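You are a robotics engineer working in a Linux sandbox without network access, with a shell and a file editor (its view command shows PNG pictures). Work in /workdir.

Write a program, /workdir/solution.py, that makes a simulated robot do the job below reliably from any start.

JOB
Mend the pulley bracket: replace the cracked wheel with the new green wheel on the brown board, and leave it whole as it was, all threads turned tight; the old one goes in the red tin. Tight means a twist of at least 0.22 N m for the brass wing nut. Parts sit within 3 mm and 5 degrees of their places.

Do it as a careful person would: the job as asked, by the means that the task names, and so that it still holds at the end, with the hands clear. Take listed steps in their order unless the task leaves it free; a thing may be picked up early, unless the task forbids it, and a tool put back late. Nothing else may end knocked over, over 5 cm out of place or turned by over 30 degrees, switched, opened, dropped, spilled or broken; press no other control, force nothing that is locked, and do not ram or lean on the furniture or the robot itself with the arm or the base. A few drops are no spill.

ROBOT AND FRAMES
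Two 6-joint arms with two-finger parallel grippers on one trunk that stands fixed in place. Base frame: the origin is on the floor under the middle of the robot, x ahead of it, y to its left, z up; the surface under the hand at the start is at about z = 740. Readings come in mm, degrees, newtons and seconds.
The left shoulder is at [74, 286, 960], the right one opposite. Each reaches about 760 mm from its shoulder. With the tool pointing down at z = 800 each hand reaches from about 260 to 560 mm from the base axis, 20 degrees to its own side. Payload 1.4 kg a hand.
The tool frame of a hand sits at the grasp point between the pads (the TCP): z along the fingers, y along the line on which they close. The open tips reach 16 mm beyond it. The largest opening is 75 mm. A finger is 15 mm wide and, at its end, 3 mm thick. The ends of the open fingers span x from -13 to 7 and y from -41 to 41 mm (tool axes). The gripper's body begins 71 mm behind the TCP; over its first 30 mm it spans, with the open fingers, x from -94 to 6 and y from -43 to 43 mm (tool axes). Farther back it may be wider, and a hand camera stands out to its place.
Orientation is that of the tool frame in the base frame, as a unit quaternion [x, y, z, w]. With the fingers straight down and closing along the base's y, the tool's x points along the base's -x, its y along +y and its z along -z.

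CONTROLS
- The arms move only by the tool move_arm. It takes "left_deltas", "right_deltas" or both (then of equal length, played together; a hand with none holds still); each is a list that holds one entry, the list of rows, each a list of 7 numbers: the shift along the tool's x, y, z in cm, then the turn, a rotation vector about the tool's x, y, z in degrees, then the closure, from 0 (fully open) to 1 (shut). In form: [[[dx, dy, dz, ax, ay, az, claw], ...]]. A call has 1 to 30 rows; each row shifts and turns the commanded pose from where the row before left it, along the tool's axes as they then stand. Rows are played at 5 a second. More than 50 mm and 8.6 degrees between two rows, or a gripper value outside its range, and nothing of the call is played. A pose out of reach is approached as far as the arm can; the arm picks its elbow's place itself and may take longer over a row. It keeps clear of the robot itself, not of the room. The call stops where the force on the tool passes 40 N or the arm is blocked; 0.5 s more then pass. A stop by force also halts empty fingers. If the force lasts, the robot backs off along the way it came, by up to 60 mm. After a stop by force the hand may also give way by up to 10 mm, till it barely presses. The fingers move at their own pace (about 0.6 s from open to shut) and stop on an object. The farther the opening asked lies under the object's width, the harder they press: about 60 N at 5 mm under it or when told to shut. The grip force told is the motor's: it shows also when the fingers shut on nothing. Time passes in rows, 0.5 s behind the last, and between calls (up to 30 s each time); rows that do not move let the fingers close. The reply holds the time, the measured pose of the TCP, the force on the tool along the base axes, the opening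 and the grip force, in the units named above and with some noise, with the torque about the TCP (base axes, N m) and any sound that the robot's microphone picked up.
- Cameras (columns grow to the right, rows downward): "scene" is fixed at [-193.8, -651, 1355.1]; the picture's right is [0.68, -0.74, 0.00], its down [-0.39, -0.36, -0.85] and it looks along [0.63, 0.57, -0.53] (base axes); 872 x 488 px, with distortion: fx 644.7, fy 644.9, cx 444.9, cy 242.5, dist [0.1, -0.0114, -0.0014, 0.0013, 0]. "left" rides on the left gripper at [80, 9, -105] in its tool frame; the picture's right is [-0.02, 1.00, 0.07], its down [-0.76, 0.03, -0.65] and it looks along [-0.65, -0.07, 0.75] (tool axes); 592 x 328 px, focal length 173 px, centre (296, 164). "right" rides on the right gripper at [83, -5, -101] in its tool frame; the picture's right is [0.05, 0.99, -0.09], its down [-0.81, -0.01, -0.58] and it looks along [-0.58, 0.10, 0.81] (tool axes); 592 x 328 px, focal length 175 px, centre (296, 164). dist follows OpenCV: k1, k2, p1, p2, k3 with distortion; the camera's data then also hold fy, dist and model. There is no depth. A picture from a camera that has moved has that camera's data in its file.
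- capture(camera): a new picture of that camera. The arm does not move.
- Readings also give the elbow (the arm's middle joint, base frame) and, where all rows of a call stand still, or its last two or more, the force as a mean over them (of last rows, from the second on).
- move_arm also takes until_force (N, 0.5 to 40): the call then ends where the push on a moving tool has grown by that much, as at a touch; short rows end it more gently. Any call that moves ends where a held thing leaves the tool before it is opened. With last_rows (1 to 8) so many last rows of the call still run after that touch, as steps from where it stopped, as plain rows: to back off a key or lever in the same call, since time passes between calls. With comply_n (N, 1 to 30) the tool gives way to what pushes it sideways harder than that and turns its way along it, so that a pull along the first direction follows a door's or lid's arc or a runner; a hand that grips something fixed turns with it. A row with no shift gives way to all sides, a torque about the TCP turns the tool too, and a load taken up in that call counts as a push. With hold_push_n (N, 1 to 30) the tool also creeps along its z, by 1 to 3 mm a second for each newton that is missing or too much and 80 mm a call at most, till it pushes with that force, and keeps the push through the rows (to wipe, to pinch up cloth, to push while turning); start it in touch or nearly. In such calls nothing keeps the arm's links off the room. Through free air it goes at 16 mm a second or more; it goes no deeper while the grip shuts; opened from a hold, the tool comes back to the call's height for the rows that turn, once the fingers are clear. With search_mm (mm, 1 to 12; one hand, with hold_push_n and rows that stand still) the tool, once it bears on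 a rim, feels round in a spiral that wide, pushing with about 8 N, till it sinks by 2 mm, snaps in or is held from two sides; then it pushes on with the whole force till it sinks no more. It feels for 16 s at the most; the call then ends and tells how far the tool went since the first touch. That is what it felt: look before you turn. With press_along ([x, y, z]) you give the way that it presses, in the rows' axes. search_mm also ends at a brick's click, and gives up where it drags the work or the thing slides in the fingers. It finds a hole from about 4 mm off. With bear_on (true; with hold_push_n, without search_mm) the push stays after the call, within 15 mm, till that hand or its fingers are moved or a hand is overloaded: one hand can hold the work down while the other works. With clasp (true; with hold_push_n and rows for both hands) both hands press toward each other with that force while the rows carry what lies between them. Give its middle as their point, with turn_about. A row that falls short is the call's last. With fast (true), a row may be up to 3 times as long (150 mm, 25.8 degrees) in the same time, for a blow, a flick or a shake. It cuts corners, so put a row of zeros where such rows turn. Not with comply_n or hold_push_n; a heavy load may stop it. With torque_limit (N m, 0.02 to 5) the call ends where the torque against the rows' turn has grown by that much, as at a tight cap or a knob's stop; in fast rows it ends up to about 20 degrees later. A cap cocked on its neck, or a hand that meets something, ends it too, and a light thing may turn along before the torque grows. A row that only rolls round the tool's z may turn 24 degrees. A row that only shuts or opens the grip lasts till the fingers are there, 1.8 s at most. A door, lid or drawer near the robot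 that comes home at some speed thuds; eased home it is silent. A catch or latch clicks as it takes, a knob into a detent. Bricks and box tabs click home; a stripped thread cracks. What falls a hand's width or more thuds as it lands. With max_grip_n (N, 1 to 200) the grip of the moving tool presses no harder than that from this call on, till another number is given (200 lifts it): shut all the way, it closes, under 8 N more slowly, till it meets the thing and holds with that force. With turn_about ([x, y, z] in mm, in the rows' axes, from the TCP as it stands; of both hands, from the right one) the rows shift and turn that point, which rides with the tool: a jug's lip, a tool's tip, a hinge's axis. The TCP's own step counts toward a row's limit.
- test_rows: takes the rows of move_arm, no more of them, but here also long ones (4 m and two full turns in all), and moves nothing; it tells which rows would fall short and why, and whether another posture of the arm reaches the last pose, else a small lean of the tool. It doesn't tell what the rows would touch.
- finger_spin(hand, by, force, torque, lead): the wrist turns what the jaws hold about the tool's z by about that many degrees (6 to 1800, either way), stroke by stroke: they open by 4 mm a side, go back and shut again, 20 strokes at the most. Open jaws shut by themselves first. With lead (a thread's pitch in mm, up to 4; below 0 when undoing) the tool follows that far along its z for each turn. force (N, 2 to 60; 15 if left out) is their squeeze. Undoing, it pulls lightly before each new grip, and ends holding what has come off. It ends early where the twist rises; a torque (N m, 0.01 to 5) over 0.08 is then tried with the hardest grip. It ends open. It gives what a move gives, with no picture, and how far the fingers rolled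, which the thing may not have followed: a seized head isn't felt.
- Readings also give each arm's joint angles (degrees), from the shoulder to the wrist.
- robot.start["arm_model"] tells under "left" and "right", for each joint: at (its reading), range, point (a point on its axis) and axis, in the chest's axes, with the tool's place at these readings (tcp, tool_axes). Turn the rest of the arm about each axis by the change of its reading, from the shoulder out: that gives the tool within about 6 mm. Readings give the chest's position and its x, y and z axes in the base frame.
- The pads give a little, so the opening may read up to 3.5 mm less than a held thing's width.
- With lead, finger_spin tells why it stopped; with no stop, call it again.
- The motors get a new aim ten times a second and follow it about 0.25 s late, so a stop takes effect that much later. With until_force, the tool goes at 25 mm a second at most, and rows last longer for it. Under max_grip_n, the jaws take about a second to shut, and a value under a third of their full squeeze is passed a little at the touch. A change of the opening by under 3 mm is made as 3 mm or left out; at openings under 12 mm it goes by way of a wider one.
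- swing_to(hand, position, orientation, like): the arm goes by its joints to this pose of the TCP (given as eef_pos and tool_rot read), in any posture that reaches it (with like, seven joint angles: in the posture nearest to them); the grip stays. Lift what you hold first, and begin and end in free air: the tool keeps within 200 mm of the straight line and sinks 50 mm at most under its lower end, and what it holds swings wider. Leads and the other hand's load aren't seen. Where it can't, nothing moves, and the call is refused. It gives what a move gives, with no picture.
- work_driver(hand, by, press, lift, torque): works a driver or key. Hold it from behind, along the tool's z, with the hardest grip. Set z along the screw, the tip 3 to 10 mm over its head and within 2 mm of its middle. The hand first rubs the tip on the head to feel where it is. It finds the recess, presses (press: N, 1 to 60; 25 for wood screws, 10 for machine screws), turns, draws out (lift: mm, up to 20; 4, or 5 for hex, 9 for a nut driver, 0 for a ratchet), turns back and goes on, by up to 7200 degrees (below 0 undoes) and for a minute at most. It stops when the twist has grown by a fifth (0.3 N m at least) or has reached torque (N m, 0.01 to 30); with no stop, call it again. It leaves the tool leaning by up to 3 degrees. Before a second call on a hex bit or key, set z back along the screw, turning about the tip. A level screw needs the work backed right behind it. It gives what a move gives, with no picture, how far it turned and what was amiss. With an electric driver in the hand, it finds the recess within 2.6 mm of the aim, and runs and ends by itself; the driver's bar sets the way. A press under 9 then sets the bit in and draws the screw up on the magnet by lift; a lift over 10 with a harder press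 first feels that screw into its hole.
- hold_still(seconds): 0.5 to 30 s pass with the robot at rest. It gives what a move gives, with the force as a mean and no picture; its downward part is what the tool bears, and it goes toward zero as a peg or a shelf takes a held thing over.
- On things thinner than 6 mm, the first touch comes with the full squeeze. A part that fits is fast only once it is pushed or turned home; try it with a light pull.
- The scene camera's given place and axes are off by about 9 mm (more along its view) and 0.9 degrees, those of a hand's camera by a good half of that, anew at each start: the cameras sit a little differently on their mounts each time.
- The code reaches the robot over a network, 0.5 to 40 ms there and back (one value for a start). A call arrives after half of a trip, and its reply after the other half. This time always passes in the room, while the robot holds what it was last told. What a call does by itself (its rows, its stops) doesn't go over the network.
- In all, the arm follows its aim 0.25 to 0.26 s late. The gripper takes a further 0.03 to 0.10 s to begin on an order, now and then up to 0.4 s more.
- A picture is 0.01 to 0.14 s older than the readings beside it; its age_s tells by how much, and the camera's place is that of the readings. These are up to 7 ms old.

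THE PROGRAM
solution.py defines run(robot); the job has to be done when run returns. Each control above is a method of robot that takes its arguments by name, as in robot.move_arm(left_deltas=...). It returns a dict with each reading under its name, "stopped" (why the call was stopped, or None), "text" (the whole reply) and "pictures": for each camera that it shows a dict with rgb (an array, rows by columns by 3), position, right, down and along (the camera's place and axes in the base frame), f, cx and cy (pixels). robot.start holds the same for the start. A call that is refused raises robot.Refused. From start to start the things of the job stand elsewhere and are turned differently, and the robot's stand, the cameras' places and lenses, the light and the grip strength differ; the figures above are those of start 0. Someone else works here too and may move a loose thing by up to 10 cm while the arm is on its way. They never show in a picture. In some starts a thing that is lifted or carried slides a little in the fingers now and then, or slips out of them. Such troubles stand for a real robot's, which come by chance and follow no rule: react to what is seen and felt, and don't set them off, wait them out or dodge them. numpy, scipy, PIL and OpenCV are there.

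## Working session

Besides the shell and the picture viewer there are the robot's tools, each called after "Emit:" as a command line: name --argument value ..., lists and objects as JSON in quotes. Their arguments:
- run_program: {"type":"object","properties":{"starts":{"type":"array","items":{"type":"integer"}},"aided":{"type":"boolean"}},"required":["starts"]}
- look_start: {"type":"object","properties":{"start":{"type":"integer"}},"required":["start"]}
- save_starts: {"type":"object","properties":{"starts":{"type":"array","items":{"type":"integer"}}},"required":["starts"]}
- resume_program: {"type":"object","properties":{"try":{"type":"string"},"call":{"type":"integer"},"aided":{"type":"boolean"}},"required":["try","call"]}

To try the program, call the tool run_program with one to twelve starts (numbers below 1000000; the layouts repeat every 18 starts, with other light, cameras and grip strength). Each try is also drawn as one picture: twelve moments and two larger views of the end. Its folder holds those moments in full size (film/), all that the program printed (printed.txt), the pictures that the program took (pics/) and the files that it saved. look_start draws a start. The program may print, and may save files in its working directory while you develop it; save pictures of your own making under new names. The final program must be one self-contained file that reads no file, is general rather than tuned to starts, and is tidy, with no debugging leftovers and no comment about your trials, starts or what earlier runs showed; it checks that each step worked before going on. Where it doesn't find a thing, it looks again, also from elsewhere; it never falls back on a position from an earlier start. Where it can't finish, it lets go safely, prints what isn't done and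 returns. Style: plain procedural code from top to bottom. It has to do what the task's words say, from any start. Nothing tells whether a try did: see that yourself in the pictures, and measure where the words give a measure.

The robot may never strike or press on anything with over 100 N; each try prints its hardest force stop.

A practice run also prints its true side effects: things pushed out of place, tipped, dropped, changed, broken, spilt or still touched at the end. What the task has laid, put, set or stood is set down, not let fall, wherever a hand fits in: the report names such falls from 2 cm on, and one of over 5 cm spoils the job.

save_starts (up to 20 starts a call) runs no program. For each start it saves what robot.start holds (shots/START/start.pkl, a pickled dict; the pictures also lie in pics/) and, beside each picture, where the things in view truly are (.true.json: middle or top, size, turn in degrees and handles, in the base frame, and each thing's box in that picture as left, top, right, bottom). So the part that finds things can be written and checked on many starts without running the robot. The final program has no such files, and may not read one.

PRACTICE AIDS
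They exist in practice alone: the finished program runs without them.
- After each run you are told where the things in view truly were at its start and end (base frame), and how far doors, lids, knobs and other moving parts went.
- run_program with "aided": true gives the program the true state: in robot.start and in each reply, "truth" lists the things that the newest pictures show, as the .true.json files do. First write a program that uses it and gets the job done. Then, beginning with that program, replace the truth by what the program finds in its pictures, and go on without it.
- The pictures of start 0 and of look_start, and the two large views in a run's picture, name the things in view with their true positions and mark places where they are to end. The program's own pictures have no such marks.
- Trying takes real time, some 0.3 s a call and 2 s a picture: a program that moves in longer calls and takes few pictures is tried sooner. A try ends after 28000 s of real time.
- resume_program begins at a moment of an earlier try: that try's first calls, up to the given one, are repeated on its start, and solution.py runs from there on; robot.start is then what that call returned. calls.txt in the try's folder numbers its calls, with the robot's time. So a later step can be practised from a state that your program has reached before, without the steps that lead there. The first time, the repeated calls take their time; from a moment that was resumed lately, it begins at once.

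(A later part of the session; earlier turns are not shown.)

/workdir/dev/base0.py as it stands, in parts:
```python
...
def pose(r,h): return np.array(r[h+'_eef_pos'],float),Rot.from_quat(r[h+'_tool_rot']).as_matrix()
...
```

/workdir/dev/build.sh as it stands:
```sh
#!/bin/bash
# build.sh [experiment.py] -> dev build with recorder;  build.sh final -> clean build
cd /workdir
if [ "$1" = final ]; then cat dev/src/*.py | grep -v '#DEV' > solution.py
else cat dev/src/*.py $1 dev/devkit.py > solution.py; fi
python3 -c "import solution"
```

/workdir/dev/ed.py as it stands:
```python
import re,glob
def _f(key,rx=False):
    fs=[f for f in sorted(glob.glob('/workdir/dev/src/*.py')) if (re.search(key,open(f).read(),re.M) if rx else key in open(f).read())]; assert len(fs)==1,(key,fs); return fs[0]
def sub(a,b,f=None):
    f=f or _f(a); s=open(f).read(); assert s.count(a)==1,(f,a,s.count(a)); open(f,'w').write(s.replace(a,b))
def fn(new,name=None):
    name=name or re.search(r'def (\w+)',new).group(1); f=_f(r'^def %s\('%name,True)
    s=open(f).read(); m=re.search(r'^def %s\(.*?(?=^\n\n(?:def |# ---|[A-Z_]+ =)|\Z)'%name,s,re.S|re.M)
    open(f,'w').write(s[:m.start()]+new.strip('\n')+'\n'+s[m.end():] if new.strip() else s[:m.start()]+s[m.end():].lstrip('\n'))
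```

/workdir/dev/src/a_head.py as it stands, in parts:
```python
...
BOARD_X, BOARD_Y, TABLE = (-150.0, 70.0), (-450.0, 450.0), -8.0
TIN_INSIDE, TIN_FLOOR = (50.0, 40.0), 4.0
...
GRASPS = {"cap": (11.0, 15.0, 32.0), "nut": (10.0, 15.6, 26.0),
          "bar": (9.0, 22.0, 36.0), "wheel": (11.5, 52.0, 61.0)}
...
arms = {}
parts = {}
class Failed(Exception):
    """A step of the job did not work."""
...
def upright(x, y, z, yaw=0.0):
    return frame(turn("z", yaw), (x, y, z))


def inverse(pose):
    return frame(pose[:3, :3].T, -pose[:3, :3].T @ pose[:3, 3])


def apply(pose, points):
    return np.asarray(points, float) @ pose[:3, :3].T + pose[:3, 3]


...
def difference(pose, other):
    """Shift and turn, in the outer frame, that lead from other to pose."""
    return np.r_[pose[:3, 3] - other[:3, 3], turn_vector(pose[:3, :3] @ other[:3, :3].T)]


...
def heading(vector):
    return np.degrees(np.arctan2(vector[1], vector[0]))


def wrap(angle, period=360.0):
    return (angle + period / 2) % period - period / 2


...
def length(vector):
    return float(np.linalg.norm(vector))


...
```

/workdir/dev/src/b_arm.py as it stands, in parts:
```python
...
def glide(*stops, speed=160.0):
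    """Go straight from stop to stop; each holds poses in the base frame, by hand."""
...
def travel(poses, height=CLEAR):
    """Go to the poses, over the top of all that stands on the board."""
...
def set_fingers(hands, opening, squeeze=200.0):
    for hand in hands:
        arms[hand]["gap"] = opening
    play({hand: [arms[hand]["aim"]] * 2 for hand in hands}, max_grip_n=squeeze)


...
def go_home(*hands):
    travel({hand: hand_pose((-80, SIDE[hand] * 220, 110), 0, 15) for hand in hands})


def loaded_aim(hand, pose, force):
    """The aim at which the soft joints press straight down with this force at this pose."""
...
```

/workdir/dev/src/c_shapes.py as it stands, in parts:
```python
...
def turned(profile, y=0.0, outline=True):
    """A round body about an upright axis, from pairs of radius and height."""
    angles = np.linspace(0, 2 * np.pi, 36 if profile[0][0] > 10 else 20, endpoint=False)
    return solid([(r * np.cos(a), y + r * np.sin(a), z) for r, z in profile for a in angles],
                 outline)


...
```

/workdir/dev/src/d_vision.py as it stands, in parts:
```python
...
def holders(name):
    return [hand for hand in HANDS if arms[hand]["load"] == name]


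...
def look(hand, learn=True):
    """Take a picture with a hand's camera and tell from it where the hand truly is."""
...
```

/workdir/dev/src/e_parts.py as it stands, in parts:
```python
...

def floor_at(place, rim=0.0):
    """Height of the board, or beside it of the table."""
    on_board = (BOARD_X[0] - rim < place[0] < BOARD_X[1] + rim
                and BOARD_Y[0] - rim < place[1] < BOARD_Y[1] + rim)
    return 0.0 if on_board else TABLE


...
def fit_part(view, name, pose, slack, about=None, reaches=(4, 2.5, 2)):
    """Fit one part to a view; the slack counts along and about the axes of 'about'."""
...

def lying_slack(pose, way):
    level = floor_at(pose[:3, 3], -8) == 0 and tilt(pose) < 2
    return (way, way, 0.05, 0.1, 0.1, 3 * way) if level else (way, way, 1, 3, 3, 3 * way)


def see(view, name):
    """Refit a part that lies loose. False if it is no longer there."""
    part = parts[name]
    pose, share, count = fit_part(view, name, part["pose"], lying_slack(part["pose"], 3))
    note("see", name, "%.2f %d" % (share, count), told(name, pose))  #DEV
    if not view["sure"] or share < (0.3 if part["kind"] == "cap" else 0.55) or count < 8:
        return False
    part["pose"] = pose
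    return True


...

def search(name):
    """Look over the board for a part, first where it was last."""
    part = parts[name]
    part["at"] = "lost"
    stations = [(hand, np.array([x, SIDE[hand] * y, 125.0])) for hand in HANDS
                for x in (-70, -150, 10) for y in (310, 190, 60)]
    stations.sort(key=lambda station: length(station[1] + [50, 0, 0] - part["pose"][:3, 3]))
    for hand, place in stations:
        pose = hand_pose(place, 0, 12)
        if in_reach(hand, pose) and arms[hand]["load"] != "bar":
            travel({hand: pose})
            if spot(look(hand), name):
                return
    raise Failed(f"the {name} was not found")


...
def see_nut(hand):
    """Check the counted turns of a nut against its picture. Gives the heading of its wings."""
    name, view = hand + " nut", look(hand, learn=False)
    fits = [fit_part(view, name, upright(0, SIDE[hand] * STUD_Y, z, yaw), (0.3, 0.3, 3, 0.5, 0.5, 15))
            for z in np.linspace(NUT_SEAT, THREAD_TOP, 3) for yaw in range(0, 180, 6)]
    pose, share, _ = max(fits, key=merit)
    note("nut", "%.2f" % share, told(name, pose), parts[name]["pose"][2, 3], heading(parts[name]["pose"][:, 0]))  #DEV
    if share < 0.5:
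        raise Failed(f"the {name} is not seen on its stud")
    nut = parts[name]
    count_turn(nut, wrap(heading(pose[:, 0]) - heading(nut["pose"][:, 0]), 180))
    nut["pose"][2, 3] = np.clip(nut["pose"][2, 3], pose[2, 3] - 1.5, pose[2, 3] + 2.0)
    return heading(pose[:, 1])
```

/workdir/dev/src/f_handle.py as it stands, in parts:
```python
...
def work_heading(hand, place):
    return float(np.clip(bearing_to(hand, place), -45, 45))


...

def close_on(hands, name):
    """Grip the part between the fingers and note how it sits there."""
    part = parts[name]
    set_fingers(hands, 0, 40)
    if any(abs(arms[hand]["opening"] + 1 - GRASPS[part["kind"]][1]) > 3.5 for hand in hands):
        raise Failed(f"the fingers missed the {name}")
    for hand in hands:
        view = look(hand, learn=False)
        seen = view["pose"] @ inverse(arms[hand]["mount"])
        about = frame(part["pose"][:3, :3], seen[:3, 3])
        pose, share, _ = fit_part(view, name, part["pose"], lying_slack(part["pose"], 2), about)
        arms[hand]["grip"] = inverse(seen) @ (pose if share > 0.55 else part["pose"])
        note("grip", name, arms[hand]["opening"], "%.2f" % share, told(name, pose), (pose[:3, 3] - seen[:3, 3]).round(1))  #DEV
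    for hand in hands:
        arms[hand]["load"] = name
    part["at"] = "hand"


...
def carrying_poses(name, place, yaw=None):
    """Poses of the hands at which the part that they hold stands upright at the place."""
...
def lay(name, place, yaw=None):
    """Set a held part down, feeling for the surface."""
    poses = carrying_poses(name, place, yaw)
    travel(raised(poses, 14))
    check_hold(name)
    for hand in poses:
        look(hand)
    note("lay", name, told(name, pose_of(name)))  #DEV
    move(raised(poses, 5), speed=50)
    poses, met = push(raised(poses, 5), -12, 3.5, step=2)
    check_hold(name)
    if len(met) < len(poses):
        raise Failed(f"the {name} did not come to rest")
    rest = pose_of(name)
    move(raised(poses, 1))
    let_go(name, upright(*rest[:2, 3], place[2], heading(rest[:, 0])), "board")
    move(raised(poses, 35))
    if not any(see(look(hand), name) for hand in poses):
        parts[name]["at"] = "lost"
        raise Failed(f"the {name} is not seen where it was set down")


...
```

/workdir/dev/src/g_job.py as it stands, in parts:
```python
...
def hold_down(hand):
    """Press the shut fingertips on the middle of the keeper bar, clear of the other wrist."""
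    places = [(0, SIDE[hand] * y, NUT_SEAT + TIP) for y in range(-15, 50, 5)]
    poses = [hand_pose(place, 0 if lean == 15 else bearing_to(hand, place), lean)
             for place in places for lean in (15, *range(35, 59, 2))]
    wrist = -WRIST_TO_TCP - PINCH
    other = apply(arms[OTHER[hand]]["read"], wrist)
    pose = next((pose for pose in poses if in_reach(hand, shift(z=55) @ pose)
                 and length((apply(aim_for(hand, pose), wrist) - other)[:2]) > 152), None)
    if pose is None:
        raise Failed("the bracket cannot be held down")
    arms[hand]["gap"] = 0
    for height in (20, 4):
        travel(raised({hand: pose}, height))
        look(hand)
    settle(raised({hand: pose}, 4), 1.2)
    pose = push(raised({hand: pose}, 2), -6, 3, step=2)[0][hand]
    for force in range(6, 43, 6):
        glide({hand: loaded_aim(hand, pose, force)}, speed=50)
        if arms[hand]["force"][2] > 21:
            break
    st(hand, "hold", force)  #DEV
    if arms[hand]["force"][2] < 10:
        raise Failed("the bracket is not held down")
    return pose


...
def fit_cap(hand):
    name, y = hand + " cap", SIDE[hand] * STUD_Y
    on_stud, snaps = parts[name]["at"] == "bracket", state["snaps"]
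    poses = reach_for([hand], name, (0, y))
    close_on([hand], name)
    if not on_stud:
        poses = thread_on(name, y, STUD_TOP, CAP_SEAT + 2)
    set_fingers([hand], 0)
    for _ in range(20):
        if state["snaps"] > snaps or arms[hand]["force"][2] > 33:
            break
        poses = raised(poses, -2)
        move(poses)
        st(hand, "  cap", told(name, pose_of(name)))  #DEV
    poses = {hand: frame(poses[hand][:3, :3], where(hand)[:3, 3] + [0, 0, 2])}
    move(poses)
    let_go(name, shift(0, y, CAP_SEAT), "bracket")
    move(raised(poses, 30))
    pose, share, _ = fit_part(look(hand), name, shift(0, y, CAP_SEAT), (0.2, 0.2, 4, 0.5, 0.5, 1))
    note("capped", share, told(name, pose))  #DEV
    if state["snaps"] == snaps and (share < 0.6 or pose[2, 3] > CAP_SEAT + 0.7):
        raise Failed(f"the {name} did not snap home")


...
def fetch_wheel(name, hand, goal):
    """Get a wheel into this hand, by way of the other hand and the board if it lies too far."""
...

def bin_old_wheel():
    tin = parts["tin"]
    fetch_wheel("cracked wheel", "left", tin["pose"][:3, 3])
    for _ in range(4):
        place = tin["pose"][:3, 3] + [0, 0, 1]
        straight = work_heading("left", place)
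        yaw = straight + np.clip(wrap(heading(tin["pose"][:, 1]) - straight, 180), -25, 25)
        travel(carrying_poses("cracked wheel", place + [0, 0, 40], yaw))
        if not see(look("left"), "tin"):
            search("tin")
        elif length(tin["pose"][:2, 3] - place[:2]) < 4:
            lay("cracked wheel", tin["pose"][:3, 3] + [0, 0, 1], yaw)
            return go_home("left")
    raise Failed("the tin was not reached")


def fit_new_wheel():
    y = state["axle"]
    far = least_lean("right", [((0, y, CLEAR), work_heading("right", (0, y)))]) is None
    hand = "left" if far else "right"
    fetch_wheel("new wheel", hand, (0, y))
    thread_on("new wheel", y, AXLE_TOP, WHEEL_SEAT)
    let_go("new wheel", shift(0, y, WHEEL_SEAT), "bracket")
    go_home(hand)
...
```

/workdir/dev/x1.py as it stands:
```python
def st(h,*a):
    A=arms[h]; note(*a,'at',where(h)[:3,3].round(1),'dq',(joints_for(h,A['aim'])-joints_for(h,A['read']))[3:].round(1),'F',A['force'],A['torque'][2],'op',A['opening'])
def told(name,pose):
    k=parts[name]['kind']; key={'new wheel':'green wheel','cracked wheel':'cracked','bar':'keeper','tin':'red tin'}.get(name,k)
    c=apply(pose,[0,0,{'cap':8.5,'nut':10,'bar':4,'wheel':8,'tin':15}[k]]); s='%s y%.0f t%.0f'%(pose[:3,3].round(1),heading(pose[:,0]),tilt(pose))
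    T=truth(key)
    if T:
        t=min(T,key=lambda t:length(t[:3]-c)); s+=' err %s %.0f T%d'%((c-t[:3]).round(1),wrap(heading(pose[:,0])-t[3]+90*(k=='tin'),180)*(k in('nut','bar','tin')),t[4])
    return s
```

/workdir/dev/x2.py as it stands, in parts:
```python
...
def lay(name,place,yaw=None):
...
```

```bash
cd /workdir && python3 - <<'E'
import sys; sys.path.insert(0,'/workdir/dev')
from ed import *
fn('''
def in_tin(place):
    tin = parts["tin"]
    return tin["at"] == "board" and np.all(np.abs(apply(inverse(tin["pose"]), place)[:2]) < TIN_INSIDE)


def floor_at(place, rim=0.0):
    """Height of the board, or beside it of the table."""
    on_board = (BOARD_X[0] - rim < place[0] < BOARD_X[1] + rim
                and BOARD_Y[0] - rim < place[1] < BOARD_Y[1] + rim)
    return 0.0 if on_board else TABLE
''','floor_at')
sub('''    pose, share, count = fit_part(view, name, part["pose"], lying_slack(part["pose"], 3))
''','''    pose, share, count = refit(view, name, part["pose"], lying_slack(part["pose"], 3))
''')
sub('''def lying_slack(pose, way):''','''def refit(view, name, pose, slack, about=None):
    """Like fit_part; a nut's thin wings are also tried a little turned."""
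    yaws = range(-12, 13, 6) if parts[name]["kind"] == "nut" else [0]
    return max((fit_part(view, name, pose @ upright(0, 0, 0, yaw), slack, about) for yaw in yaws),
               key=merit)


def lying_slack(pose, way):''')
sub('''pose, share, _ = fit_part(view, name, part["pose"], lying_slack(part["pose"], 2), about)''','''pose, share, _ = refit(view, name, part["pose"], lying_slack(part["pose"], 2), about)''')
sub('''def close_on(hands, name):''','''def grip(hands, name, squeeze):
    """Shut the fingers on a part; they open again if they do not find its width."""
    _, width, opening = GRASPS[parts[name]["kind"]]
    set_fingers(hands, 0, squeeze)
    if any(abs(arms[hand]["opening"] + 1 - width) > 3.5 for hand in hands):
        set_fingers(hands, opening)
        raise Failed(f"the fingers missed the {name}")


def close_on(hands, name):''')
sub('''    set_fingers(hands, 0, 40)
    if any(abs(arms[hand]["opening"] + 1 - GRASPS[part["kind"]][1]) > 3.5 for hand in hands):
        raise Failed(f"the fingers missed the {name}")
''','''    grip(hands, name, 40)
''')
sub('''    set_fingers([hand], 0)
    st(hand, "gripped"''','''    grip([hand], hand + " nut", 200)
    st(hand, "gripped"''')
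sub('''        parts[name]["at"] = "lost"
        raise Failed(f"the {name} is not seen where it was set down")''','''        search(name)''')
sub('''    for force in range(6, 43, 6):
        glide({hand: loaded_aim(hand, pose, force)}, speed=50)
        if arms[hand]["force"][2] > 21:
            break''','''    for force in range(8, 45, 4):
        glide({hand: loaded_aim(hand, pose, force)}, speed=50)
        strain = length(difference(arms[hand]["aim"], arms[hand]["read"])[3:])
        if arms[hand]["force"][2] > 21 or strain > 17:
            break''')
sub("pose[2, 3] - 1.5, pose[2, 3] + 2.0)","pose[2, 3] - 2.5, pose[2, 3] + 2.5)")
fn('''
def bin_old_wheel():
    name, tin = "cracked wheel", parts["tin"]
    if parts[name]["at"] == "lost":
        search(name)
    if not in_tin(parts[name]["pose"][:3, 3]):
        fetch_wheel(name, "left", tin["pose"][:3, 3])
    for _ in range(4):
        place = tin["pose"][:3, 3] + [0, 0, TIN_FLOOR]
        straight = work_heading("left", place)
        yaw = straight + np.clip(wrap(heading(tin["pose"][:, 1]) - straight, 180), -25, 25)
        if holders(name):
            travel(carrying_poses(name, place + [0, 0, 40], yaw))
        if not see(look("left"), "tin"):
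            search("tin")
        elif not holders(name):
            break
        elif length(tin["pose"][:2, 3] - place[:2]) < 4:
            lay(name, tin["pose"][:3, 3] + [0, 0, TIN_FLOOR], yaw)
    if holders(name) or not in_tin(parts[name]["pose"][:3, 3]):
        raise Failed("the cracked wheel is not in the tin")
    go_home("left")
''')
E
dev/build.sh dev/x1.py && dev/fk 1 3
```

```text
3 t 566 [398 547s] ===== push the left cap on thread [-13, -15] caps [True, True]
1 t 587 [416 567s] ===== push the left cap on thread [-14, -13] caps [True, True]
```

Emit:
run_program --starts '[48,49,50,51,52,53,54,55,60,61,63,65]' --aided true

```text
start 48: the program ran to its end; ended at 111 s after 99 calls; force stops 0; side effects: none; picture: runs/019_start48/film.png
truly, at the start (base frame, mm): green wheel middle [487.0, 73.0, 760.0], turned -93.0 degrees; green wheel middle [483.0, 8.0, 760.0], turned -93.0 degrees; green wheel middle [437.0, -354.0, 754.0], turned 151.0 degrees; green wheel middle [477.0, -124.0, 760.0], turned -93.0 degrees; keeper bar middle [482.0, -25.0, 773.0], turned -93.0 degrees; brass wing nut middle [489.0, 129.0, 787.0], turned -93.0 degrees; thread cap middle [489.0, 129.0, 810.0], turned -93.0 degrees; brass wing nut middle [474.0, -180.0, 787.0], turned -93.0 degrees; thread cap middle [474.0, -180.0, 810.0], turned -93.0 degrees; cracked wheel middle [480.0, -58.0, 760.0], turned -93.0 degrees; red tin top [452.0, 310.0, 750.0], turned 161.0 degrees; red tin middle [452.0, 310.0, 761.0], turned 161.0 degrees; hall door middle [-63.0, -758.0, 997.0], turned to 0.0 degrees (shut 0.0, open 100.0)
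truly, at the end (base frame, mm): green wheel middle [486.0, 73.0, 760.0], turned -93.0 degrees; green wheel middle [483.0, 8.0, 760.0], turned -93.0 degrees; green wheel middle [437.0, -354.0, 754.0], turned 151.0 degrees; green wheel middle [476.0, -124.0, 760.0], turned -93.0 degrees; keeper bar middle [481.0, -25.0, 773.0], turned -93.0 degrees; brass wing nut middle [489.0, 129.0, 787.0], turned -93.0 degrees; thread cap middle [489.0, 129.0, 810.0], turned -93.0 degrees; brass wing nut middle [474.0, -180.0, 787.0], turned -93.0 degrees; thread cap middle [376.0, -194.0, 753.0], turned -37.0 degrees; cracked wheel middle [480.0, -58.0, 760.0], turned -93.0 degrees; red tin middle [452.0, 310.0, 761.0], turned 161.0 degrees; washing line bracket middle [481.0, -25.0, 781.0], turned -93.0 degrees; brown board middle [442.0, -23.0, 745.0], turned -93.0 degrees; pulley bracket leaflet middle [673.0, -63.0, 870.0], turned -95.0 degrees
truly, parts that move: hall door turns from 0 (shut) to 100 (open) degrees: 0 at the start, 0 to 0 on the way, 0 at the end
Gave up because the fingers missed the right cap.
Not done: pull the right cap off, pull the left cap off, undo the right nut, undo the left nut, lift the keeper bar off, put the cracked wheel in the tin, fit the new wheel, put the keeper bar back, tighten the right nut, tighten the left nut, push the right cap on, push the left cap on

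start 49: the program ran to its end; ended at 714 s after 543 calls; force stops 0; side effects: none; picture: runs/019_start49/film.png
truly, at the start (base frame, mm): green wheel middle [519.0, 25.0, 772.0], turned -102.0 degrees; green wheel middle [505.0, -39.0, 772.0], turned -102.0 degrees; green wheel middle [426.0, -414.0, 766.0], turned 28.0 degrees; green wheel middle [477.0, -168.0, 772.0], turned -102.0 degrees; keeper bar middle [498.0, -71.0, 785.0], turned -102.0 degrees; brass wing nut middle [531.0, 80.0, 799.0], turned -102.0 degrees; thread cap middle [531.0, 80.0, 822.0], turned -102.0 degrees; brass wing nut middle [465.0, -223.0, 799.0], turned -102.0 degrees; thread cap middle [465.0, -223.0, 822.0], turned -102.0 degrees; cracked wheel middle [491.0, -104.0, 772.0], turned -102.0 degrees; red tin top [538.0, 250.0, 762.0], turned 2.0 degrees; red tin middle [538.0, 250.0, 773.0], turned 2.0 degrees
truly, at the end (base frame, mm): green wheel middle [519.0, 26.0, 772.0], turned -102.0 degrees; green wheel middle [505.0, -39.0, 772.0], turned -102.0 degrees; green wheel middle [491.0, -103.0, 772.0], turned 70.0 degrees; green wheel middle [477.0, -168.0, 772.0], turned -102.0 degrees; keeper bar middle [497.0, -70.0, 785.0], turned -102.0 degrees; brass wing nut middle [531.0, 80.0, 799.0], turned 158.0 degrees; thread cap middle [531.0, 80.0, 822.0], turned -121.0 degrees; brass wing nut middle [465.0, -223.0, 799.0], turned 11.0 degrees; thread cap middle [465.0, -223.0, 822.0], turned -80.0 degrees; cracked wheel middle [537.0, 251.0, 770.0], turned -91.0 degrees; red tin middle [538.0, 250.0, 773.0], turned 2.0 degrees; washing line bracket middle [498.0, -71.0, 793.0], turned -102.0 degrees; brown board middle [459.0, -63.0, 757.0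], turned -102.0 degrees; pulley bracket leaflet middle [672.0, -141.0, 882.0], turned -103.0 degrees

start 50: the program ran to its end; ended at 732 s after 550 calls; force stops 0; side effects: none; picture: runs/019_start50/film.png
truly, at the start (base frame, mm): green wheel middle [489.0, 66.0, 771.0], turned -99.0 degrees; green wheel middle [478.0, 1.0, 771.0], turned -99.0 degrees; green wheel middle [526.0, -367.0, 757.0], turned -95.0 degrees; green wheel middle [457.0, -129.0, 771.0], turned -99.0 degrees; keeper bar middle [473.0, -31.0, 785.0], turned -99.0 degrees; brass wing nut middle [498.0, 121.0, 799.0], turned -99.0 degrees; thread cap middle [498.0, 121.0, 821.0], turned -99.0 degrees; brass wing nut middle [448.0, -184.0, 799.0], turned -99.0 degrees; thread cap middle [448.0, -184.0, 821.0], turned -99.0 degrees; cracked wheel middle [467.0, -64.0, 771.0], turned -99.0 degrees; red tin top [508.0, 326.0, 761.0], turned -56.0 degrees; washing line bracket middle [473.0, -31.0, 792.0], turned -99.0 degrees; brown board middle [433.0, -25.0, 756.0], turned -99.0 degrees; red tin middle [508.0, 326.0, 772.0], turned -56.0 degrees; pulley bracket leaflet middle [679.0, -23.0, 882.0], turned -94.0 degrees
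truly, at the end (base frame, mm): green wheel middle [488.0, 66.0, 771.0], turned -99.0 degrees; green wheel middle [478.0, 1.0, 771.0], turned -99.0 degrees; green wheel middle [466.0, -64.0, 771.0], turned -56.0 degrees; green wheel middle [456.0, -129.0, 771.0], turned -99.0 degrees; keeper bar middle [472.0, -32.0, 785.0], turned -99.0 degrees; brass wing nut middle [498.0, 122.0, 799.0], turned -23.0 degrees; thread cap middle [498.0, 122.0, 821.0], turned -113.0 degrees; brass wing nut middle [447.0, -184.0, 799.0], turned 17.0 degrees; thread cap middle [447.0, -184.0, 821.0], turned -74.0 degrees; cracked wheel middle [507.0, 326.0, 769.0], turned -27.0 degrees; red tin top [508.0, 326.0, 761.0], turned -56.0 degrees; red tin middle [508.0, 326.0, 772.0], turned -56.0 degrees; washing line bracket middle [472.0, -31.0, 792.0], turned -99.0 degrees; brown board middle [433.0, -25.0, 756.0], turned -99.0 degrees; pulley bracket leaflet middle [679.0, -23.0, 882.0], turned -94.0 degrees

start 51: the program ran to its end; ended at 698 s after 511 calls; force stops 0; side effects: none; picture: runs/019_start51/film.png
truly, at the start (base frame, mm): green wheel middle [455.0, 102.0, 767.0], turned -85.0 degrees; green wheel middle [460.0, 36.0, 767.0], turned -85.0 degrees; green wheel middle [498.0, -330.0, 761.0], turned -131.0 degrees; green wheel middle [471.0, -96.0, 767.0], turned -85.0 degrees; keeper bar middle [463.0, 3.0, 781.0], turned -85.0 degrees; brass wing nut middle [450.0, 158.0, 795.0], turned -85.0 degrees; thread cap middle [450.0, 158.0, 818.0], turned -85.0 degrees; brass wing nut middle [476.0, -151.0, 795.0], turned -85.0 degrees; thread cap middle [476.0, -151.0, 818.0], turned -85.0 degrees; cracked wheel middle [465.0, -30.0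, 767.0], turned -85.0 degrees; red tin top [411.0, 316.0, 757.0], turned -82.0 degrees; red tin middle [411.0, 316.0, 768.0], turned -82.0 degrees; hall door lever middle [307.0, -771.0, 1026.0], turned to -0.0 degrees (shut 0.0, open 40.0); hall door middle [19.0, -795.0, 1004.0], turned to 0.0 degrees (shut 0.0, open 100.0)
truly, at the end (base frame, mm): green wheel middle [454.0, 102.0, 767.0], turned -85.0 degrees; green wheel middle [460.0, 36.0, 767.0], turned -85.0 degrees; green wheel middle [466.0, -30.0, 767.0], turned -93.0 degrees; green wheel middle [471.0, -96.0, 767.0], turned -85.0 degrees; keeper bar middle [463.0, 4.0, 781.0], turned -85.0 degrees; brass wing nut middle [450.0, 158.0, 795.0], turned 158.0 degrees; thread cap middle [450.0, 158.0, 818.0], turned -110.0 degrees; brass wing nut middle [475.0, -151.0, 795.0], turned 19.0 degrees; thread cap middle [475.0, -151.0, 818.0], turned -71.0 degrees; cracked wheel middle [410.0, 317.0, 765.0], turned -37.0 degrees; red tin middle [411.0, 316.0, 768.0], turned -82.0 degrees; washing line bracket middle [463.0, 3.0, 788.0], turned -85.0 degrees; brown board middle [423.0, 0.0, 752.0], turned -85.0 degrees; pulley bracket leaflet middle [663.0, 66.0, 878.0], turned -81.0 degrees
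truly, parts that move: hall door lever turns from 0 (shut) to 40 (open) degrees: -0 at the start, -0 to -0 on the way, -0 at the end; hall door turns from 0 (shut) to 100 (open) degrees: 0 at the start, 0 to 0 on the way, 0 at the end

start 52: the program ran to its end; ended at 706 s after 523 calls; force stops 0; side effects: none; picture: runs/019_start52/film.png
truly, at the start (base frame, mm): green wheel middle [508.0, -14.0, 754.0], turned -89.0 degrees; green wheel middle [509.0, -80.0, 754.0], turned -89.0 degrees; green wheel middle [635.0, -392.0, 740.0], turned -119.0 degrees; green wheel middle [512.0, -212.0, 754.0], turned -89.0 degrees; keeper bar middle [510.0, -113.0, 767.0], turned -89.0 degrees; brass wing nut middle [507.0, 42.0, 781.0], turned -89.0 degrees; thread cap middle [507.0, 42.0, 804.0], turned -89.0 degrees; brass wing nut middle [514.0, -268.0, 781.0], turned -89.0 degrees; thread cap middle [514.0, -268.0, 804.0], turned -89.0 degrees; cracked wheel middle [511.0, -146.0, 754.0], turned -89.0 degrees; red tin top [487.0, 237.0, 744.0], turned -88.0 degrees; washing line bracket middle [510.0, -113.0, 775.0], turned -89.0 degrees; red tin middle [487.0, 237.0, 755.0], turned -88.0 degrees; brown board middle [470.0, -114.0, 739.0], turned -89.0 degrees; hall door middle [19.0, -883.0, 991.0], turned to 0.0 degrees (shut 0.0, open 100.0)
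truly, at the end (base frame, mm): green wheel middle [508.0, -14.0, 754.0], turned -89.0 degrees; green wheel middle [510.0, -80.0, 754.0], turned -89.0 degrees; green wheel middle [511.0, -146.0, 754.0], turned -92.0 degrees; green wheel middle [512.0, -212.0, 754.0], turned -89.0 degrees; keeper bar middle [510.0, -113.0, 767.0], turned -89.0 degrees; brass wing nut middle [507.0, 42.0, 781.0], turned 153.0 degrees; thread cap middle [507.0, 42.0, 804.0], turned -120.0 degrees; brass wing nut middle [513.0, -268.0, 781.0], turned -177.0 degrees; thread cap middle [513.0, -268.0, 804.0], turned -87.0 degrees; cracked wheel middle [487.0, 237.0, 752.0], turned -43.0 degrees; red tin middle [487.0, 237.0, 755.0], turned -88.0 degrees; washing line bracket middle [510.0, -113.0, 775.0], turned -89.0 degrees; brown board middle [470.0, -114.0, 739.0], turned -89.0 degrees; pulley bracket leaflet middle [710.0, -94.0, 864.0], turned -87.0 degrees
truly, parts that move: hall door turns from 0 (shut) to 100 (open) degrees: 0 at the start, 0 to 0 on the way, 0 at the end

start 53: the program ran to its end; ended at 705 s after 512 calls; force stops 0; side effects: none; picture: runs/019_start53/film.png
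truly, at the start (base frame, mm): green wheel middle [489.0, 124.0, 752.0], turned -81.0 degrees; green wheel middle [499.0, 59.0, 752.0], turned -81.0 degrees; green wheel middle [543.0, -292.0, 746.0], turned 160.0 degrees; green wheel middle [520.0, -71.0, 752.0], turned -81.0 degrees; keeper bar middle [504.0, 26.0, 766.0], turned -81.0 degrees; brass wing nut middle [480.0, 179.0, 780.0], turned -81.0 degrees; thread cap middle [480.0, 179.0, 802.0], turned -81.0 degrees; brass wing nut middle [529.0, -127.0, 780.0], turned -81.0 degrees; thread cap middle [529.0, -127.0, 802.0], turned -81.0 degrees; cracked wheel middle [510.0, -6.0, 752.0], turned -81.0 degrees; red tin top [428.0, 370.0, 742.0], turned -61.0 degrees; washing line bracket middle [504.0, 26.0, 773.0], turned -81.0 degrees; red tin middle [428.0, 370.0, 753.0], turned -61.0 degrees; brown board middle [465.0, 20.0, 737.0], turned -81.0 degrees; pulley bracket leaflet middle [682.0, 76.0, 863.0], turned -82.0 degrees; hall door middle [121.0, -803.0, 989.0], turned to 0.0 degrees (shut 0.0, open 100.0)
truly, at the end (base frame, mm): green wheel middle [489.0, 124.0, 752.0], turned -81.0 degrees; green wheel middle [499.0, 59.0, 752.0], turned -81.0 degrees; green wheel middle [509.0, -6.0, 752.0], turned -168.0 degrees; green wheel middle [519.0, -72.0, 752.0], turned -81.0 degrees; keeper bar middle [505.0, 27.0, 766.0], turned -81.0 degrees; brass wing nut middle [480.0, 179.0, 780.0], turned 167.0 degrees; thread cap middle [480.0, 179.0, 802.0], turned -105.0 degrees; brass wing nut middle [528.0, -127.0, 780.0], turned 20.0 degrees; thread cap middle [528.0, -127.0, 802.0], turned -70.0 degrees; red tin middle [428.0, 370.0, 753.0], turned -61.0 degrees; washing line bracket middle [504.0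, 26.0, 773.0], turned -81.0 degrees; brown board middle [465.0, 20.0, 737.0], turned -81.0 degrees; pulley bracket leaflet middle [682.0, 76.0, 863.0], turned -82.0 degrees
truly, parts that move: hall door turns from 0 (shut) to 100 (open) degrees: 0 at the start, 0 to 0 on the way, 0 at the end

start 54: the program ran to its end; ended at 748 s after 554 calls; force stops 0; side effects: none; picture: runs/019_start54/film.png
truly, at the start (base frame, mm): green wheel middle [497.0, -67.0, 762.0], turned -96.0 degrees; green wheel middle [490.0, -132.0, 762.0], turned -96.0 degrees; green wheel middle [504.0, -438.0, 756.0], turned -116.0 degrees; green wheel middle [477.0, -264.0, 762.0], turned -96.0 degrees; keeper bar middle [487.0, -165.0, 775.0], turned -96.0 degrees; brass wing nut middle [502.0, -11.0, 789.0], turned -96.0 degrees; thread cap middle [502.0, -11.0, 812.0], turned -96.0 degrees; brass wing nut middle [471.0, -319.0, 789.0], turned -96.0 degrees; thread cap middle [471.0, -319.0, 812.0], turned -96.0 degrees; cracked wheel middle [483.0, -198.0, 762.0], turned -96.0 degrees; red tin top [483.0, 184.0, 752.0], turned 38.0 degrees; washing line bracket middle [487.0, -165.0, 783.0], turned -96.0 degrees; red tin middle [483.0, 184.0, 763.0], turned 38.0 degrees; brown board middle [447.0, -161.0, 747.0], turned -96.0 degrees
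truly, at the end (base frame, mm): green wheel middle [497.0, -66.0, 762.0], turned -96.0 degrees; green wheel middle [490.0, -132.0, 762.0], turned -96.0 degrees; green wheel middle [483.0, -197.0, 762.0], turned -87.0 degrees; green wheel middle [476.0, -263.0, 762.0], turned -96.0 degrees; keeper bar middle [487.0, -164.0, 775.0], turned -96.0 degrees; brass wing nut middle [503.0, -10.0, 789.0], turned 144.0 degrees; thread cap middle [503.0, -10.0, 812.0], turned -126.0 degrees; brass wing nut middle [471.0, -319.0, 789.0], turned -2.0 degrees; thread cap middle [471.0, -319.0, 812.0], turned -93.0 degrees; cracked wheel middle [484.0, 184.0, 760.0], turned -67.0 degrees; red tin middle [483.0, 184.0, 763.0], turned 38.0 degrees; washing line bracket middle [487.0, -165.0, 783.0], turned -96.0 degrees; brown board middle [447.0, -161.0, 747.0], turned -96.0 degrees; pulley bracket leaflet middle [692.0, -174.0, 872.0], turned -100.0 degrees

start 55: the program ran to its end; ended at 740 s after 547 calls; force stops 0; side effects: none; picture: runs/019_start55/film.png
truly, at the start (base frame, mm): green wheel middle [528.0, -55.0, 756.0], turned -100.0 degrees; green wheel middle [516.0, -120.0, 756.0], turned -100.0 degrees; green wheel middle [499.0, -508.0, 750.0], turned -98.0 degrees; green wheel middle [492.0, -250.0, 756.0], turned -100.0 degrees; keeper bar middle [510.0, -152.0, 770.0], turned -100.0 degrees; brass wing nut middle [538.0, 0.0, 784.0], turned -100.0 degrees; thread cap middle [538.0, 0.0, 807.0], turned -100.0 degrees; brass wing nut middle [482.0, -305.0, 784.0], turned -100.0 degrees; thread cap middle [482.0, -305.0, 807.0], turned -100.0 degrees; cracked wheel middle [504.0, -185.0, 756.0], turned -100.0 degrees; red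 tin top [529.0, 200.0, 746.0], turned -166.0 degrees; brown board middle [470.0, -145.0, 741.0], turned -100.0 degrees; washing line bracket middle [510.0, -152.0, 777.0], turned -100.0 degrees; red tin middle [529.0, 200.0, 757.0], turned -166.0 degrees; pulley bracket leaflet middle [725.0, -137.0, 867.0], turned -106.0 degrees
truly, at the end (base frame, mm): green wheel middle [528.0, -55.0, 756.0], turned -101.0 degrees; green wheel middle [515.0, -120.0, 756.0], turned -101.0 degrees; green wheel middle [503.0, -185.0, 756.0], turned -58.0 degrees; green wheel middle [491.0, -250.0, 756.0], turned -101.0 degrees; keeper bar middle [510.0, -153.0, 770.0], turned -101.0 degrees; brass wing nut middle [538.0, 0.0, 784.0], turned 146.0 degrees; thread cap middle [538.0, 0.0, 807.0], turned -121.0 degrees; brass wing nut middle [481.0, -305.0, 784.0], turned -1.0 degrees; thread cap middle [481.0, -305.0, 807.0], turned -91.0 degrees; cracked wheel middle [528.0, 200.0, 754.0], turned -72.0 degrees; red tin top [529.0, 200.0, 746.0], turned -166.0 degrees; red tin middle [529.0, 200.0, 757.0], turned -166.0 degrees; washing line bracket middle [509.0, -152.0, 777.0], turned -101.0 degrees; brown board middle [470.0, -145.0, 741.0], turned -100.0 degrees; pulley bracket leaflet middle [725.0, -137.0, 867.0], turned -106.0 degrees

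start 60: the program ran to its end; ended at 710 s after 534 calls; force stops 0; side effects: none; picture: runs/019_start60/film.png
truly, at the start (base frame, mm): green wheel middle [420.0, 265.0, 768.0], turned -76.0 degrees; green wheel middle [436.0, 201.0, 768.0], turned -76.0 degrees; green wheel middle [587.0, -78.0, 760.0], turned 26.0 degrees; green wheel middle [467.0, 73.0, 768.0], turned -76.0 degrees; keeper bar middle [443.0, 169.0, 782.0], turned -76.0 degrees; brass wing nut middle [407.0, 320.0, 796.0], turned -76.0 degrees; thread cap middle [407.0, 320.0, 819.0], turned -76.0 degrees; brass wing nut middle [480.0, 18.0, 796.0], turned -76.0 degrees; thread cap middle [480.0, 18.0, 819.0], turned -76.0 degrees; cracked wheel middle [451.0, 137.0, 768.0], turned -76.0 degrees; red tin top [331.0, 521.0, 758.0], turned 64.0 degrees; washing line bracket middle [443.0, 169.0, 789.0], turned -76.0 degrees; hall door lever middle [409.0, -620.0, 1027.0], turned to -0.0 degrees (shut 0.0, open 40.0); brown board middle [404.0, 160.0, 753.0], turned -76.0 degrees; red tin middle [331.0, 521.0, 769.0], turned 64.0 degrees; hall door middle [128.0, -688.0, 1005.0], turned to 0.0 degrees (shut 0.0, open 100.0)
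truly, at the end (base frame, mm): green wheel middle [420.0, 265.0, 768.0], turned -76.0 degrees; green wheel middle [436.0, 201.0, 768.0], turned -76.0 degrees; green wheel middle [451.0, 136.0, 768.0], turned 52.0 degrees; green wheel middle [467.0, 73.0, 768.0], turned -76.0 degrees; keeper bar middle [444.0, 170.0, 782.0], turned -76.0 degrees; brass wing nut middle [407.0, 320.0, 796.0], turned -177.0 degrees; thread cap middle [407.0, 320.0, 819.0], turned -87.0 degrees; brass wing nut middle [480.0, 18.0, 796.0], turned 35.0 degrees; thread cap middle [480.0, 18.0, 819.0], turned -52.0 degrees; cracked wheel middle [332.0, 521.0, 766.0], turned -42.0 degrees; red tin middle [331.0, 520.0, 769.0], turned 64.0 degrees; washing line bracket middle [443.0, 169.0, 789.0], turned -76.0 degrees; brown board middle [405.0, 160.0, 753.0], turned -76.0 degrees; pulley bracket leaflet middle [631.0, 218.0, 879.0], turned -75.0 degrees
truly, parts that move: hall door lever turns from 0 (shut) to 40 (open) degrees: -0 at the start, -0 to -0 on the way, -0 at the end; hall door turns from 0 (shut) to 100 (open) degrees: 0 at the start, 0 to 0 on the way, 0 at the end

start 61: the program ran to its end; ended at 752 s after 575 calls; force stops 0; side effects: none; picture: runs/019_start61/film.png
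truly, at the start (base frame, mm): green wheel middle [469.0, 52.0, 760.0], turned -92.0 degrees; green wheel middle [466.0, -14.0, 760.0], turned -92.0 degrees; green wheel middle [494.0, -427.0, 754.0], turned -2.0 degrees; green wheel middle [461.0, -146.0, 760.0], turned -92.0 degrees; keeper bar middle [465.0, -47.0, 773.0], turned -92.0 degrees; brass wing nut middle [471.0, 108.0, 787.0], turned -92.0 degrees; thread cap middle [471.0, 108.0, 810.0], turned -92.0 degrees; brass wing nut middle [459.0, -202.0, 787.0], turned -92.0 degrees; thread cap middle [459.0, -202.0, 810.0], turned -92.0 degrees; cracked wheel middle [463.0, -80.0, 760.0], turned -92.0 degrees; red tin top [460.0, 314.0, 750.0], turned 90.0 degrees; red tin middle [460.0, 314.0, 761.0], turned 90.0 degrees; brown board middle [425.0, -45.0, 745.0], turned -92.0 degrees; washing line bracket middle [465.0, -47.0, 781.0], turned -92.0 degrees
truly, at the end (base frame, mm): green wheel middle [469.0, 52.0, 760.0], turned -92.0 degrees; green wheel middle [466.0, -14.0, 760.0], turned -92.0 degrees; green wheel middle [464.0, -80.0, 760.0], turned 35.0 degrees; green wheel middle [461.0, -146.0, 760.0], turned -92.0 degrees; keeper bar middle [466.0, -48.0, 773.0], turned -92.0 degrees; brass wing nut middle [471.0, 108.0, 787.0], turned 152.0 degrees; thread cap middle [471.0, 108.0, 810.0], turned -117.0 degrees; brass wing nut middle [459.0, -201.0, 787.0], turned 11.0 degrees; thread cap middle [459.0, -201.0, 810.0], turned -77.0 degrees; red tin middle [460.0, 314.0, 761.0], turned 90.0 degrees; washing line bracket middle [465.0, -47.0, 781.0], turned -92.0 degrees; brown board middle [425.0, -45.0, 745.0], turned -92.0 degrees; pulley bracket leaflet middle [669.0, 8.0, 870.0], turned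 -94.0 degrees

start 63: the program ran to its end; ended at 695 s after 511 calls; force stops 0; side effects: none; picture: runs/019_start63/film.png
truly, at the start (base frame, mm): green wheel middle [464.0, 154.0, 762.0], turned -90.0 degrees; green wheel middle [464.0, 88.0, 762.0], turned -90.0 degrees; green wheel middle [538.0, -216.0, 754.0], turned -116.0 degrees; green wheel middle [463.0, -44.0, 762.0], turned -90.0 degrees; keeper bar middle [463.0, 55.0, 775.0], turned -90.0 degrees; brass wing nut middle [464.0, 210.0, 789.0], turned -90.0 degrees; thread cap middle [464.0, 210.0, 812.0], turned -90.0 degrees; brass wing nut middle [463.0, -100.0, 789.0], turned -90.0 degrees; thread cap middle [463.0, -100.0, 812.0], turned -90.0 degrees; cracked wheel middle [463.0, 22.0, 762.0], turned -90.0 degrees; red tin top [426.0, 403.0, 752.0], turned 14.0 degrees; red tin middle [426.0, 403.0, 763.0], turned 14.0 degrees; hall door middle [-49.0, -701.0, 999.0], turned to 0.0 degrees (shut 0.0, open 100.0)
truly, at the end (base frame, mm): green wheel middle [464.0, 154.0, 762.0], turned -90.0 degrees; green wheel middle [464.0, 88.0, 762.0], turned -90.0 degrees; green wheel middle [464.0, 22.0, 762.0], turned -88.0 degrees; green wheel middle [463.0, -44.0, 762.0], turned -90.0 degrees; keeper bar middle [464.0, 55.0, 775.0], turned -90.0 degrees; brass wing nut middle [465.0, 210.0, 789.0], turned 167.0 degrees; thread cap middle [465.0, 210.0, 812.0], turned -101.0 degrees; brass wing nut middle [462.0, -100.0, 789.0], turned 27.0 degrees; thread cap middle [462.0, -100.0, 812.0], turned -65.0 degrees; cracked wheel middle [425.0, 402.0, 760.0], turned -16.0 degrees; red tin top [427.0, 403.0, 752.0], turned 14.0 degrees; red tin middle [427.0, 403.0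, 763.0], turned 14.0 degrees; washing line bracket middle [464.0, 55.0, 783.0], turned -90.0 degrees; brown board middle [423.0, 55.0, 747.0], turned -90.0 degrees; pulley bracket leaflet middle [655.0, 83.0, 872.0], turned -89.0 degrees
truly, parts that move: hall door turns from 0 (shut) to 100 (open) degrees: 0 at the start, 0 to 0 on the way, 0 at the end

start 65: the program ran to its end; ended at 720 s after 527 calls; force stops 0; side effects: none; picture: runs/019_start65/film.png
truly, at the start (base frame, mm): green wheel middle [484.0, 6.0, 769.0], turned -103.0 degrees; green wheel middle [470.0, -58.0, 769.0], turned -103.0 degrees; green wheel middle [321.0, -408.0, 763.0], turned 89.0 degrees; green wheel middle [441.0, -187.0, 769.0], turned -103.0 degrees; keeper bar middle [462.0, -91.0, 783.0], turned -103.0 degrees; brass wing nut middle [496.0, 61.0, 797.0], turned -103.0 degrees; thread cap middle [496.0, 61.0, 820.0], turned -103.0 degrees; brass wing nut middle [429.0, -242.0, 797.0], turned -103.0 degrees; thread cap middle [429.0, -242.0, 820.0], turned -103.0 degrees; cracked wheel middle [455.0, -123.0, 769.0], turned -103.0 degrees; red tin top [534.0, 236.0, 759.0], turned -115.0 degrees; hall door lever middle [83.0, -784.0, 1028.0], turned to -0.0 degrees (shut 0.0, open 40.0); red tin middle [534.0, 236.0, 770.0], turned -115.0 degrees
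truly, at the end (base frame, mm): green wheel middle [484.0, 6.0, 769.0], turned -103.0 degrees; green wheel middle [470.0, -58.0, 769.0], turned -103.0 degrees; green wheel middle [456.0, -123.0, 769.0], turned 132.0 degrees; green wheel middle [441.0, -187.0, 769.0], turned -103.0 degrees; keeper bar middle [463.0, -91.0, 783.0], turned -103.0 degrees; brass wing nut middle [496.0, 61.0, 797.0], turned 149.0 degrees; thread cap middle [496.0, 61.0, 820.0], turned -114.0 degrees; brass wing nut middle [428.0, -242.0, 797.0], turned 9.0 degrees; thread cap middle [428.0, -242.0, 820.0], turned -83.0 degrees; cracked wheel middle [531.0, 237.0, 767.0], turned -81.0 degrees; red tin top [534.0, 236.0, 759.0], turned -115.0 degrees; red tin middle [534.0, 236.0, 770.0], turned -115.0 degrees; washing line bracket middle [462.0, -91.0, 790.0], turned -103.0 degrees; brown board middle [423.0, -82.0, 754.0], turned -103.0 degrees; pulley bracket leaflet middle [659.0, -100.0, 880.0], turned -101.0 degrees
truly, parts that move: hall door lever turns from 0 (shut) to 40 (open) degrees: -0 at the start, -0 to -0 on the way, -0 at the end
```

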